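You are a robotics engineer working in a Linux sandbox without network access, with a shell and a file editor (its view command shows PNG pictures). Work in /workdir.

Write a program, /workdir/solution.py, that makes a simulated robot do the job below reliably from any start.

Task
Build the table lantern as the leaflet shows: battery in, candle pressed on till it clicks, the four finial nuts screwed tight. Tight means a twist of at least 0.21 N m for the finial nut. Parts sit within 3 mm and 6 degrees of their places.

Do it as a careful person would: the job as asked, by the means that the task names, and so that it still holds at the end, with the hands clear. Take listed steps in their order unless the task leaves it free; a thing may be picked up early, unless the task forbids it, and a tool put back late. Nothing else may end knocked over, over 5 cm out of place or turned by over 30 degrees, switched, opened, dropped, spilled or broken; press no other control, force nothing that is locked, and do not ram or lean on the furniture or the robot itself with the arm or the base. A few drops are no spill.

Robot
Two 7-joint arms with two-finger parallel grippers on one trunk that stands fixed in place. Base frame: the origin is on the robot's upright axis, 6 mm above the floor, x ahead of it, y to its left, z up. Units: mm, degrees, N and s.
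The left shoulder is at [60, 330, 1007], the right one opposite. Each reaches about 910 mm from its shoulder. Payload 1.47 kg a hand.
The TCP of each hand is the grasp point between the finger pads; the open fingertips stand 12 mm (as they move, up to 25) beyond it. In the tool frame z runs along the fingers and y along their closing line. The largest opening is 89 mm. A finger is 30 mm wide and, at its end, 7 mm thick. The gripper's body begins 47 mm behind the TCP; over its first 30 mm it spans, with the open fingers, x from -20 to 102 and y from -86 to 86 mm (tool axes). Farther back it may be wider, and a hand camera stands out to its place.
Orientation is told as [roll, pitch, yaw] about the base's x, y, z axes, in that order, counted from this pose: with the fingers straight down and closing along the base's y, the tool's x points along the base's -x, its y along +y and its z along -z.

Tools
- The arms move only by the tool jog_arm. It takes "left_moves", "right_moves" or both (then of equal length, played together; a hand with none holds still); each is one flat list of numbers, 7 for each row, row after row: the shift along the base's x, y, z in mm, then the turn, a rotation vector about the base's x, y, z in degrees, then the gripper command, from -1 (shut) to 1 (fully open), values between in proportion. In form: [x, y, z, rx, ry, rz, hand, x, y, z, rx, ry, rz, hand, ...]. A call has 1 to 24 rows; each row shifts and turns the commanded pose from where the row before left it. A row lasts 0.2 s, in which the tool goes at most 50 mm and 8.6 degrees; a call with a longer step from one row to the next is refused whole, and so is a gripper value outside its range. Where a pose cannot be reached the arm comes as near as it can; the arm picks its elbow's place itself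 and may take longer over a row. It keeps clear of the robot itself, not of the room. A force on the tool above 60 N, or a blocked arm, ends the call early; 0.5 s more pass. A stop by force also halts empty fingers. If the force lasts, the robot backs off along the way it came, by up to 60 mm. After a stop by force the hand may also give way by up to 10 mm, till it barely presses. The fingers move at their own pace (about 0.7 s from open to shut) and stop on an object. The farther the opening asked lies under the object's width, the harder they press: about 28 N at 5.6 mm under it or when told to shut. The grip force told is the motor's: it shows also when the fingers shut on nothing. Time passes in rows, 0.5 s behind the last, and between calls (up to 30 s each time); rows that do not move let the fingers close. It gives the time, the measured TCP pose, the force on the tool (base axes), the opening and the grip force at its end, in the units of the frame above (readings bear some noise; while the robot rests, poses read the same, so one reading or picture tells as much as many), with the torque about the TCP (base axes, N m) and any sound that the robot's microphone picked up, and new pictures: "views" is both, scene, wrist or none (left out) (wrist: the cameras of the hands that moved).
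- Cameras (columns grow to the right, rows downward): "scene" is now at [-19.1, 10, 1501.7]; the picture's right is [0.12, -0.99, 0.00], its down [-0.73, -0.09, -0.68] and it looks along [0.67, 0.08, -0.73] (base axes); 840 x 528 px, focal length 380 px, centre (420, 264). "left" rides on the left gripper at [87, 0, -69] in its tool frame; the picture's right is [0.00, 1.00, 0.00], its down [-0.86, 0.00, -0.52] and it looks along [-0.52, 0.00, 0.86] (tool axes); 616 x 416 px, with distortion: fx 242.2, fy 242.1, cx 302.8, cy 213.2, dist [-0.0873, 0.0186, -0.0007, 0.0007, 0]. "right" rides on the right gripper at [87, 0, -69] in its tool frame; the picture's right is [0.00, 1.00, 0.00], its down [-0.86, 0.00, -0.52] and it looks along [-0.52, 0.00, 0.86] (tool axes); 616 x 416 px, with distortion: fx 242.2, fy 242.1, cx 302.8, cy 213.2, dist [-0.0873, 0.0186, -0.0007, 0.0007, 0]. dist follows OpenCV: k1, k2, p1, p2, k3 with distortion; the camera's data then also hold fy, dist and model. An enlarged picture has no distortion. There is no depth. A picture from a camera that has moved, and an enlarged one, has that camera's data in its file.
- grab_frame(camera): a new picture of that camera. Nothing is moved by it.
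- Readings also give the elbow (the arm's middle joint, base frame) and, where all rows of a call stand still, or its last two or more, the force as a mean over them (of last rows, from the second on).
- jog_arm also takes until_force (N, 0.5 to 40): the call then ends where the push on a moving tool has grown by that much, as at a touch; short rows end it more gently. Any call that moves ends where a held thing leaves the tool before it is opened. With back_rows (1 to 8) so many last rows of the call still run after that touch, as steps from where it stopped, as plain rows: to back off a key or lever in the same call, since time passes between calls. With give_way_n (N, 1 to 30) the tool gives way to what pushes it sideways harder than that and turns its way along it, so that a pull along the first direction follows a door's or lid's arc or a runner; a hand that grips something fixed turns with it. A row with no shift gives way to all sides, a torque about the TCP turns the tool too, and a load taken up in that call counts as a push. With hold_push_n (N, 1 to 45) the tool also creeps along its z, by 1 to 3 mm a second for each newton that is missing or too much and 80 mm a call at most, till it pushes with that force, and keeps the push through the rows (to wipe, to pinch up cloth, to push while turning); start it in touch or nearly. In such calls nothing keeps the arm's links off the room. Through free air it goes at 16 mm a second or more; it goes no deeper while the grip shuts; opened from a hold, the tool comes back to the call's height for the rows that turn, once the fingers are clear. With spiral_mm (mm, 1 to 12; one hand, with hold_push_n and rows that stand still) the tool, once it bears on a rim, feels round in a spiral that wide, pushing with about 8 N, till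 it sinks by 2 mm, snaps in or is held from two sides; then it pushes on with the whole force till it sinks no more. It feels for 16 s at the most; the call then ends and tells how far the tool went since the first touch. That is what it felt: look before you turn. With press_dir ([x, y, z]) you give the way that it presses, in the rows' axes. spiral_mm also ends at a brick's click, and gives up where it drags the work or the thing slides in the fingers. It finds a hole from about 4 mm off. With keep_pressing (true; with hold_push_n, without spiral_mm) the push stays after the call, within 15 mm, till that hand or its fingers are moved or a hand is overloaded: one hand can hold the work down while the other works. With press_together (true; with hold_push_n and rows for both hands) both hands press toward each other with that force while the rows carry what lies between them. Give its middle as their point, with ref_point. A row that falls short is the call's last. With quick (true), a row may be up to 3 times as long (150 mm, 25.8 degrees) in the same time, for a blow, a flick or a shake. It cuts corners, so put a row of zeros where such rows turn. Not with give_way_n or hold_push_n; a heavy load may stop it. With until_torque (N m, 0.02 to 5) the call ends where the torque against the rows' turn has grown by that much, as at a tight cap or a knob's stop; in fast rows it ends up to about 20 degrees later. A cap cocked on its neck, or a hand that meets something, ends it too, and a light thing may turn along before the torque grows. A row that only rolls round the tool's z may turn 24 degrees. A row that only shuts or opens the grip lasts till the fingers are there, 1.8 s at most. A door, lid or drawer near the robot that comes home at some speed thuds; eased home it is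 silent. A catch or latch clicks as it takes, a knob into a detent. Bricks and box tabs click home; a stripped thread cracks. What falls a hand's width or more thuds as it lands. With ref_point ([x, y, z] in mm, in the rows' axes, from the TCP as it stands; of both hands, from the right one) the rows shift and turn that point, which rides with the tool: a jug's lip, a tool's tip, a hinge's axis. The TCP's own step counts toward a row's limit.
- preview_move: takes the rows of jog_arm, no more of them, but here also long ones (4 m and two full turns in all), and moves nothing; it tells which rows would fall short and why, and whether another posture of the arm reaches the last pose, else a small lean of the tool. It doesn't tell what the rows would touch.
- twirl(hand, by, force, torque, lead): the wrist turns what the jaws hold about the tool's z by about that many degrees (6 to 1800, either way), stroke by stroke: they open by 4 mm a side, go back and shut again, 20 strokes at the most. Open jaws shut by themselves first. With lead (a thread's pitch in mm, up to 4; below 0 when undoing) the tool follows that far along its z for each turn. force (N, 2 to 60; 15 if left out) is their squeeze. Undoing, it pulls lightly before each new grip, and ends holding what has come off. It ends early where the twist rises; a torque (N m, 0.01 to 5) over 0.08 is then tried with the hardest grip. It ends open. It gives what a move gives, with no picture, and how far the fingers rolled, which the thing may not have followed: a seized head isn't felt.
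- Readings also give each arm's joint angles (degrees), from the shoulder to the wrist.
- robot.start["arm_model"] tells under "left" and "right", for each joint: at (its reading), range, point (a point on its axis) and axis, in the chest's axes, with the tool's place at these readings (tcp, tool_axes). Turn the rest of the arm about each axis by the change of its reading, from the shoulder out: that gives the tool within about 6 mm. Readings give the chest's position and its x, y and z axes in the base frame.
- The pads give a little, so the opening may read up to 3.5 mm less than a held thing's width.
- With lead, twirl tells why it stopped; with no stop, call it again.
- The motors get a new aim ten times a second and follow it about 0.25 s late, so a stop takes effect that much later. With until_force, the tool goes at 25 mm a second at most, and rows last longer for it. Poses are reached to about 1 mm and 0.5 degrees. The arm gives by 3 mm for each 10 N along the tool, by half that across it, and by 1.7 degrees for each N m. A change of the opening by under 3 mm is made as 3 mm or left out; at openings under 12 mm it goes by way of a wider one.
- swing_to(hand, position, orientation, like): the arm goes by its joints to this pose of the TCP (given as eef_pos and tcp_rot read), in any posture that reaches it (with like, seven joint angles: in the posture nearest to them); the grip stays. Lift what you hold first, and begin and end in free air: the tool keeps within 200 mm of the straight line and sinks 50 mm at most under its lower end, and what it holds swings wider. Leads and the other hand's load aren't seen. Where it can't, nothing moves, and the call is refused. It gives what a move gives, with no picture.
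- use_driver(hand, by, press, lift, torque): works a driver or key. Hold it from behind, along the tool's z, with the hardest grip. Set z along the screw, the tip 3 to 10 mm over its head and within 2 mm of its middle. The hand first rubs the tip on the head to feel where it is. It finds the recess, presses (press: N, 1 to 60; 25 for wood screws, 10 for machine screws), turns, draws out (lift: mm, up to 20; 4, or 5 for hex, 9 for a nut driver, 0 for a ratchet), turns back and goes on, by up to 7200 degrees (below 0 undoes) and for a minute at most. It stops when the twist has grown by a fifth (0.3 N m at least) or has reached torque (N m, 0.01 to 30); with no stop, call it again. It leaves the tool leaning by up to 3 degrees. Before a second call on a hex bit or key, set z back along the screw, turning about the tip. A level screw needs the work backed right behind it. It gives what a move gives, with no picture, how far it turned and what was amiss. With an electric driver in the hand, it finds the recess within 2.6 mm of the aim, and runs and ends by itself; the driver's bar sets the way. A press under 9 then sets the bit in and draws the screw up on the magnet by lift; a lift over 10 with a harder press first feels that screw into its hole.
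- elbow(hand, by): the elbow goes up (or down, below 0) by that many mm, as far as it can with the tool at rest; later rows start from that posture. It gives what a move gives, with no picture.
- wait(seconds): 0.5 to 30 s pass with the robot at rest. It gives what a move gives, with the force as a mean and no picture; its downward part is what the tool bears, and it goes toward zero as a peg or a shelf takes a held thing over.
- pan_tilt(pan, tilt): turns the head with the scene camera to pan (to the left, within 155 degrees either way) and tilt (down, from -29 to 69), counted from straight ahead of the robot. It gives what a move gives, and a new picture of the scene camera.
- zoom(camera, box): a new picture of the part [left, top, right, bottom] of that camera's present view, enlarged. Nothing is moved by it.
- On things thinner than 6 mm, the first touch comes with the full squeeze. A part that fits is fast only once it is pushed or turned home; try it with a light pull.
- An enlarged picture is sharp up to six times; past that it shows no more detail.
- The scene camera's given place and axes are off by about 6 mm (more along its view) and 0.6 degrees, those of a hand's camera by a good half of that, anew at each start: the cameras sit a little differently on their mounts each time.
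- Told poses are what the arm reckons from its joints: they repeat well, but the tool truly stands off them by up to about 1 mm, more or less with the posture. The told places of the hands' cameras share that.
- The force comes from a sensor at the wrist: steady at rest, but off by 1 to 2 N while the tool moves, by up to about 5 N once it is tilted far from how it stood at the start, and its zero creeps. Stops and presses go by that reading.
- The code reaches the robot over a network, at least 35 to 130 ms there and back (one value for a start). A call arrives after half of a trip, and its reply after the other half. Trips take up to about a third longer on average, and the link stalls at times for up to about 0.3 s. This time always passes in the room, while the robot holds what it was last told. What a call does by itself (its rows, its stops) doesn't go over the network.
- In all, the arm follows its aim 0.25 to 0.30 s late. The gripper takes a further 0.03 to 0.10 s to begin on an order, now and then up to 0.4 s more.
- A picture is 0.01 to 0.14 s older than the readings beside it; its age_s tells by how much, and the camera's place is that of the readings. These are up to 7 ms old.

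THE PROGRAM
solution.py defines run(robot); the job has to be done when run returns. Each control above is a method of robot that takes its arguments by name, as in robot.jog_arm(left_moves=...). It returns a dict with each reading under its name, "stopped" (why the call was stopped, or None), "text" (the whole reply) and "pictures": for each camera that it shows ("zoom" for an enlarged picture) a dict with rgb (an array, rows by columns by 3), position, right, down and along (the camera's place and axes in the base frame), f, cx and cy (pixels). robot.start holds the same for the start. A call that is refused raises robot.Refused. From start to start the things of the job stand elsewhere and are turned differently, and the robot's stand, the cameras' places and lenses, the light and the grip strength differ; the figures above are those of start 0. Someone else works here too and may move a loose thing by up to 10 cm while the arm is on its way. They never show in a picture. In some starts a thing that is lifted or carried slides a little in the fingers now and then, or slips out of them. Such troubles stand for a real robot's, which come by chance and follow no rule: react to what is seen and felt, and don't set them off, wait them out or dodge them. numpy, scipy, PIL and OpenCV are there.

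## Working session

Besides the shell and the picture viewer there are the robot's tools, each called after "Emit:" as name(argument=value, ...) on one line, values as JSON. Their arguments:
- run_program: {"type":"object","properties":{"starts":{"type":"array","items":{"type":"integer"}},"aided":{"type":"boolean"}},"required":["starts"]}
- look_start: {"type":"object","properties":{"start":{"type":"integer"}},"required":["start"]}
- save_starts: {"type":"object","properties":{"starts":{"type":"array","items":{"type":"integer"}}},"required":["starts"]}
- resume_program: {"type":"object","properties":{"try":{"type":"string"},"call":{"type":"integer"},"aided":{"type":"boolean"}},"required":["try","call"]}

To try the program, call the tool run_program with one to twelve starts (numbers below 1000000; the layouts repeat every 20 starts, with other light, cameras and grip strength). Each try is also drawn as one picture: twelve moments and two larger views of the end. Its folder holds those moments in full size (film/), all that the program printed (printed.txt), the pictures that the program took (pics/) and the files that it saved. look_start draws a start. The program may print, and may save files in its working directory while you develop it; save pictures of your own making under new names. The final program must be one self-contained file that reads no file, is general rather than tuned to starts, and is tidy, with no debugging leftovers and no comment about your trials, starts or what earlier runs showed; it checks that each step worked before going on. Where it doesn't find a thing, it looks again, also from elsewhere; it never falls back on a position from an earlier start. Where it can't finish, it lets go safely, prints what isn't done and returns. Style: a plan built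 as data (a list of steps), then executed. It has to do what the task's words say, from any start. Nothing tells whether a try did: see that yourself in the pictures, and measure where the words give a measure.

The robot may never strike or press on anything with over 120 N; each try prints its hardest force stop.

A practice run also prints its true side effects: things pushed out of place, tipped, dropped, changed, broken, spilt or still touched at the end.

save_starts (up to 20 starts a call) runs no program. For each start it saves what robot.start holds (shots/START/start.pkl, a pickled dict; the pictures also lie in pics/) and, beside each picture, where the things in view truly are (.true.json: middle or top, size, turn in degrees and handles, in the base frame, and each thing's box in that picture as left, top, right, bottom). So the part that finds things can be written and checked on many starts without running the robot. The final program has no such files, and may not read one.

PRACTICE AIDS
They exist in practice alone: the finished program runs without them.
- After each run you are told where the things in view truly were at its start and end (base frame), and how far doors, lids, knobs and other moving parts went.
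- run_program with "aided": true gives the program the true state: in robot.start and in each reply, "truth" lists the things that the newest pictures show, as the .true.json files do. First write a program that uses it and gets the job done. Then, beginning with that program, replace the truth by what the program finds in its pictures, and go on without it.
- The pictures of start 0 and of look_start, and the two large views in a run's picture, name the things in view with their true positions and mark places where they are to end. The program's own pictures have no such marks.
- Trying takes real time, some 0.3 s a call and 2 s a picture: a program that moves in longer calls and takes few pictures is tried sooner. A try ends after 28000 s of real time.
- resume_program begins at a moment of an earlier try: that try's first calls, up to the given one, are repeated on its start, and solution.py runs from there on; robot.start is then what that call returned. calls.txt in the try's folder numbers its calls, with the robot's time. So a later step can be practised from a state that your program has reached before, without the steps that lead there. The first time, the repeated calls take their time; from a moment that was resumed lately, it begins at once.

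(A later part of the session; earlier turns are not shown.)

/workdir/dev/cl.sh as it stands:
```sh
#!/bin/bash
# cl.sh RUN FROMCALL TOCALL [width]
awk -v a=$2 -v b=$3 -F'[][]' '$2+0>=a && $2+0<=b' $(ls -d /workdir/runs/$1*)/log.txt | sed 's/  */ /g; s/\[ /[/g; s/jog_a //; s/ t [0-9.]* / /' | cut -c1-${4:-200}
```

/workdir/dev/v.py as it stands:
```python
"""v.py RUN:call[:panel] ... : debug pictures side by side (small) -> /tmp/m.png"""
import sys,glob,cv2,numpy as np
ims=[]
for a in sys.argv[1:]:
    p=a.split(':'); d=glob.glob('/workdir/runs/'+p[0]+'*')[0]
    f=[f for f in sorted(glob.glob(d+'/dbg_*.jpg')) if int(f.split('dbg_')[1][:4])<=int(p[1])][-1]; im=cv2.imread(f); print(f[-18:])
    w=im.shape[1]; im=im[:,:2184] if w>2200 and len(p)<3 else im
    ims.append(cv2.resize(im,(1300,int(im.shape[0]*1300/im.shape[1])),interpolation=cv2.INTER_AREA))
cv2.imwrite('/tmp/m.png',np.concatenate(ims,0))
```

```bash
cd /workdir/dev; ./cl.sh 044_start4 1622 1700 170 | grep -v "swing\| \. [lr] [0-9]* .* w 88"; ./cl.sh 044_start4 1900 1950 120 | grep best; python3 v.py 044_start4:1644 044_start4:531
```

```text
[1622] . l 3 [0. 0. 14.] [509.4, -95.5, 783.3] [-91.5, -5.0, 108.0] F [0.1, 0.6, 1.9] w 4.8 
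[1623] . l 24 [75.9 -131.8 202.4] [584.4, -226.9, 986.5] [-0.3, 45.3, 85.2] F [0.3, 0.5, 1.9] w 4.8 
[1624] . l 3 [0. 0. -99.3] [584.5, -227.0, 886.6] [-0.4, 45.2, 85.2] F [0.4, 0.3, 2.2] w 4.8 
[1628] best panel 1 sup 0.76 [0.89 0.58 0.44] moved [-0.41 0.17 -0.14 -0.41 -0.11 0.13]
[1629] . l 6 [1.8 0.2 -21.4] {'until_force': 5} [586.0, -227.0, 865.5] [-0.2, 45.1, 84.8] F [0.7, 0.2, 2.2] w 4.8 
[1630] . l 1 [0. 0. 0.] [586.2, -226.7, 865.3] [-0.2, 45.1, 84.8] F [0.7, 0.3, 2.2] w 4.8 
[1630] aimed [0.19 0.02 13.8 -0.2 -0.06 -0.25]
[1631] . l 17 [0. 0. -18.8] {'until_force': 3.5} [586.5, -226.8, 863.3] [-0.3, 45.2, 84.8] F [0.4, 0.1, 3.1] w 4.8 STOP 6 (left hand): on the row's line, as far along as 
[1631] lower -5 [-0.06 -0.47 11.88 -0.27 0.04 -0.18] [-0.3 -0.2 0.9]
[1632] . l 11 [0. 0. -2.] [586.2, -227.0, 861.1] [0.1, 45.0, 85.2] F [0.4, 0.3, 2.5] w 4.8 
[1633] . l 13 [0. 0. -14.5] {'until_force': 3.5} [586.8, -226.8, 851.3] [0.0, 45.1, 85.2] F [0.5, 0.5, 2.7] w 4.8 STOP 13 (left hand): on the row's line, as far along as 
[1633] lower -5 [0.14 -0.57 -0.2 -0.06 -0.06 0.01] [-0.2 0.2 0.5]
[1634] . l 1 [0. 0. 0.] [586.8, -226.8, 851.3] [0.0, 45.1, 85.2] F [0.4, 0.3, 2.4] w 19.9 
[1634] chose in 0 s
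[1634] way right [-7.71 -0. 103.68 179.83 0. 7.85] direct
[1635] . l 24 [-112.5 418. 156.5] [474.6, 190.9, 1007.8] [35.9, -8.6, -159.2] F [0.3, 0.0, 2.1] w 19.9 
[1636] . l 16 [-64.3 238.8 89.4] [410.6, 429.5, 1097.8] [0.2, -32.9, -70.1] F [0.7, 0.1, 2.4] w 19.9 
[1639] . r 1 [0. 0. 0.] [410.1, -430.0, 1097.4] [0.2, -32.9, 69.9] F [-0.1, -0.1, 0.7] w 19.5 
[1640] . r 24 [152.5 134.5 -176.7] [563.5, -294.8, 919.7] [-2.3, 7.6, -116.0] F [0.6, -0.1, 0.9] w 19.5 
[1641] . r 3 [19.1 16.8 -22.1] [582.6, -278.0, 897.6] [-0.1, 4.7, -94.8] F [1.0, 0.0, 0.7] w 19.5 
[1645] track panel (8, 5) sup 0.45 [0.45 0.45 0.39] [582.93 -275.82 750.99 1.18 1.15 87.62] moved [1.61 -0.98 -0.35 1.5 0.04 2.48]
[1646] . r 9 [0.3 1. -42.2] {'until_force': 5} [584.0, -277.3, 874.9] [0.1, 5.2, -92.4] F [0.7, -0.2, 2.3] w 19.5 STOP 7 (right hand): on the row's line, as far along as 
[1647] . r 1 [0. 0. 0.] [582.9, -277.2, 875.0] [0.1, 5.2, -92.4] F [0.9, 0.1, 1.6] w 19.5 
[1647] SAY lattice panel 1: the fingers met something beside the lattice panel
[1648] . r 1 [0. 0. 0.] [582.8, -278.3, 874.0] [0.1, 5.2, -92.4] F [0.7, 0.1, 0.7] w 31.5 
[1649] . r 7 [0. 0. 120.2] [582.2, -277.6, 994.9] [0.1, 5.2, -92.4] F [0.6, 0.0, 0.6] w 31.5 
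[1650] . r 24 [-147.6 -130.6 87.7] [435.8, -407.3, 1083.0] [-15.1, -25.4, 102.7] F [0.0, 0.2, 0.4] w 31.5 
[1651] . r 4 [-24.6 -21.8 14.6] [411.1, -429.4, 1099.1] [-0.1, -32.9, 69.9] F [0.0, 0.2, 0.8] w 31.5 
[1657] track lantern (12, 6) sup 0.74 [0.73 0.7 0.72] [581.09 24.84 741.22 -0. 0. 1.9 ] moved [0.14 0.1 0.13 -0. 0. -0.02]
[1661] track body (12, 6) sup 0.76 [0.65 0.73 0.64] [661.62 335.59 741.48 0. -0. 5.2 ] moved [0.15 -0.05 0.38 0. -0. -0.37]
[1665] track body (12, 6) sup 0.58 [0.52 0.45 0.58] [663.44 -222.46 741.41 0. -0. -4.9 ] moved [1.68 -0.41 0.31 0. -0. -0.04]
[1669] track body (36, 18) sup 0.59 [0.28 0.32 0.49] [661.56 -222.44 741.25 0. -0. -4.86] moved [-0.19 -0.54 0.15 0. -0. -0. ]
[1680] best body 10 sup 0.51 [0. 0.2 0.26 0.84] moved [62.59 -1.62 47.55 1.39 4.7 179.58]
[1684] best body 12 sup 0.43 [0.74 0.33 0.16 0.56] moved [-27.02 -0.47 24.14 98.79 1.06 150.08]
[1684] best body 10 sup 0.51 [0. 0.14 0.27 0.86] moved [-91.87 -21.52 67.21 -25.96 93.61 -23.13]
[1688] best body 12 sup 0.50 [0.79 0.13 0.16 0.84] moved [1.05 -0.12 3.21 -0.02 -0.3 -0.07]
[1688] best body 10 sup 0.55 [0. 0.14 0.29 0.85] moved [-17.71 47.45 83.1 67.6 55.13 54.87]
[1692] best body 12 sup 0.52 [0.71 0.28 0.18 0.85] moved [10.06 0.17 0.29 0.03 -14.27 0.05]
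[1692] best body 10 sup 0.37 [0.04 0. 0.28 0. ] moved [-2.78 7.21 2.84 1.22 -2.36 0.37]
[1692] best body 10 sup 0.55 [0. 0.23 0.18 0.85] moved [-5.7 -3.93 100.17 -132.12 -22.86 44.31]
[1696] best body 12 sup 0.56 [0.81 0.2 0.18 0.85] moved [2.35 0.08 10.41 -0.04 -0.74 0.04]
[1696] best body 10 sup 0.50 [0. 0.14 0.23 0.79] moved [-4.28 -30.43 28.68 -119.56 42.26 124.34]
[1700] best body 12 sup 0.37 [0.47 0.23 0.18 0.73] moved [-1.32 -0.27 2.69 -0.21 1.24 0.08]
[1931] best body 10 sup 0.50 [0.48 0.19 0.24 0.85] moved [-44.93 -2.48 42.29 0.93 13.99 -0.74]
[1935] best body 12 sup 0.53 [0.69 0.34 0.18 0.76] moved [-44.71 0.43 49.32 0.19 81.74 -0.04]
[1935] best body 10 sup 0.42 [0. 0.19 0.23 0.72] moved [3.64 12.47 54.14 -3.26 -170. 15.63]
[1935] best body 10 sup 0.39 [0.39 0.14 0.21 0.73] moved [40.71 30.7 64.12 47.54 -2.75 -146.84]
[1935] best body 10 sup 0.42 [0. 0.17 0.24 0.69] moved [3.21 -2.89 88.48 -115.22 0.89 -137.99]
[1935] best body 10 sup 0.31 [0. 0.18 0.17 0.49] moved [46.89 6.58 27.38 -7.48 -2.93 -172.11]
[1935] best body 10 sup 0.27 [0.33 0.21 0.25 0.22] moved [-16.6 -41.66 148.59 -26.2 116.35 53.64]
[1948] best body 10 sup 0.43 [0. 0.24 0.23 0.75] moved [-2.13 -4.2 27.78 -11.34 -2.03 -175.3 ]
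[1948] best body 10 sup 0.30 [0. 0.3 0.21 0.28] moved [-51.39 -2.73 47.78 0.71 92.45 -0.77]
[1948] best body 10 sup 0.45 [0. 0.2 0.22 0.78] moved [45.84 -6.82 129.47 3.22 -127.58 -3.17]
[1948] best body 10 sup 0.42 [0. 0.16 0.17 0.64] moved [43.09 -3.74 32.15 -16.08 -0.6 -176.88]
[1948] best body 10 sup 0.42 [0.28 0.15 0.11 0.8 ] moved [-37.91 -9.17 77.3 -76.1 -50.52 -145.13]
[1948] best body 10 sup 0.44 [0. 0.19 0.25 0.75] moved [-62.42 67.44 68.17 62.46 69.37 12.91]
/dbg_1628_best.jpg
dbg_0531_track.jpg
```

View /tmp/m.png

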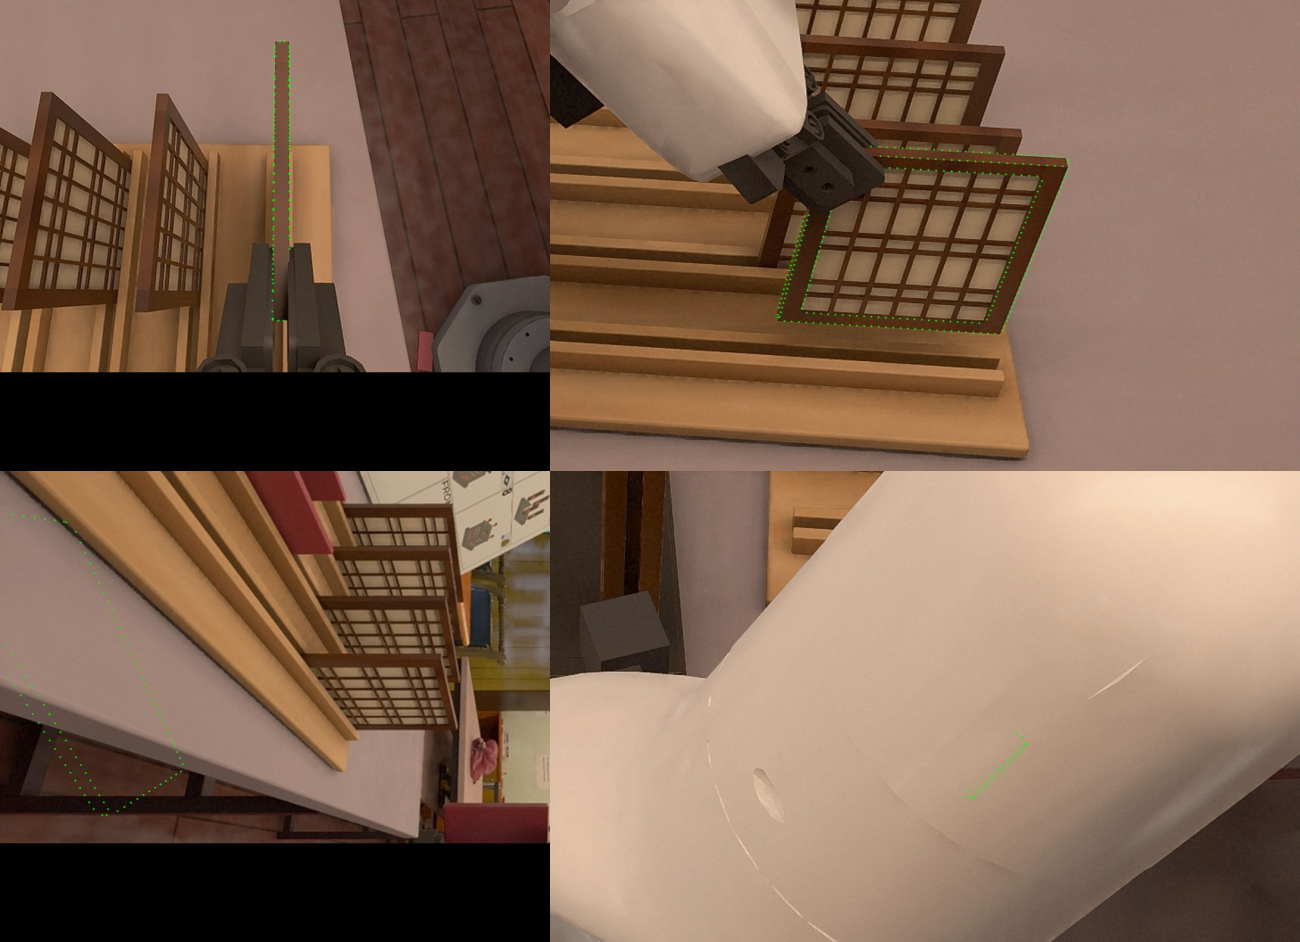

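```bash
cd /workdir/dev; ./cl.sh 044_start4 508 528 170; python3 v.py 044_start4:1645 044_start4:1696
```

```text
[508] track board (8, 5) sup 0.81 [0.83 0.14 0.33] [548.27 -102.48 752.8 -67.38 73.11 -72.22] moved [0.25 1.04 -0.05 -0.57 -0.27 0.14]
[509] . r 18 [0.4 -0.8 -83.4] {'until_force': 5} [567.9, -84.9, 778.8] [-0.4, 15.2, -94.8] F [-0.2, -0.2, -0.2] w 50.8 
[510] . r 1 [0. 0. 0.] [568.0, -85.0, 779.2] [-0.4, 15.2, -94.8] F [-0.1, -0.2, -0.4] w 50.8 
[511] . r 2 [0. 0.7 -0.1] [567.9, -83.5, 778.9] [-0.4, 15.2, -94.8] F [-0.3, 0.0, -0.1] w 50.8 
[512] . r 1 [0. 0. 0.] [567.4, -83.6, 779.6] [-0.4, 15.1, -94.5] F [-0.7, -0.4, 2.3] w 35.9 
[513] . r 3 [0. 0. 14.] [567.0, -84.1, 792.7] [-0.5, 15.1, -94.5] F [-0.1, -0.1, -0.4] w 35.9 
[514] . r 24 [-36.6 -46.8 162.1] [531.5, -131.2, 955.7] [3.7, -4.4, 140.5] F [0.2, 0.0, -0.3] w 35.9 
[515] . r 18 [-27. -34.5 -149.2] [505.0, -165.9, 806.1] [-0.1, 14.9, 47.8] F [0.7, 0.4, -0.1] w 35.9 
[519] best board 1 sup 0.77 [0.87 0.5 0.11] moved [-0.07 0.7 -0.27 1.92 0.2 -0.17]
[520] . r 6 [-2.1 1.6 -21.6] {'until_force': 5} [501.9, -164.7, 783.6] [-1.5, 15.1, 47.9] F [0.7, 0.1, -0.5] w 35.9 
[521] . r 1 [0. 0. 0.] [501.9, -164.6, 784.0] [-1.5, 15.1, 47.9] F [0.7, 0.2, -0.3] w 35.9 
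[522] . r 2 [0.5 -0.1 0.5] [502.8, -164.7, 785.0] [-1.5, 15.1, 47.9] F [0.6, 0.0, -0.4] w 35.9 
[522] aimed [0.04 -14.25 -0.03 0.29 -0.13 -0.03]
[523] . r 18 [0. 0. -19.2] {'until_force': 3.5} [502.8, -164.7, 772.2] [-1.5, 15.2, 47.9] F [0.4, -0.2, 0.2] w 35.9 STOP 16 (right hand): on the row's line, as far along 
[523] lower -5 [-0. -1.41 -0.03 0.29 -0.13 0.07] [-0.2 -0.2 0.6]
[524] . r 1 [0. 0. 0.] [502.9, -164.6, 772.2] [-1.5, 15.2, 47.9] F [0.7, 0.1, -0.2] w 50.8 
[524] chose in 0 s
[524] way right [53.5 0. 40.66 -0. -180. -0. ] 
[525] . r 1 [0. 0. 0.] [502.9, -164.7, 772.3] [-1.5, 15.2, 47.9] F [0.7, 0.0, -0.2] w 35.9 
[526] . r 24 [-41.7 10.4 70.9] [460.9, -153.7, 842.7] [32.7, 48.4, 172.3] F [0.0, 0.7, -1.7] w 35.9 
[527] . r 14 [-26.5 6.6 45.1] [434.7, -146.5, 887.4] [90.0, 0.2, -132.4] F [-0.5, 1.3, -2.0] w 35.9 
dbg_1645_track.jpg
/dbg_1696_best.jpg
```

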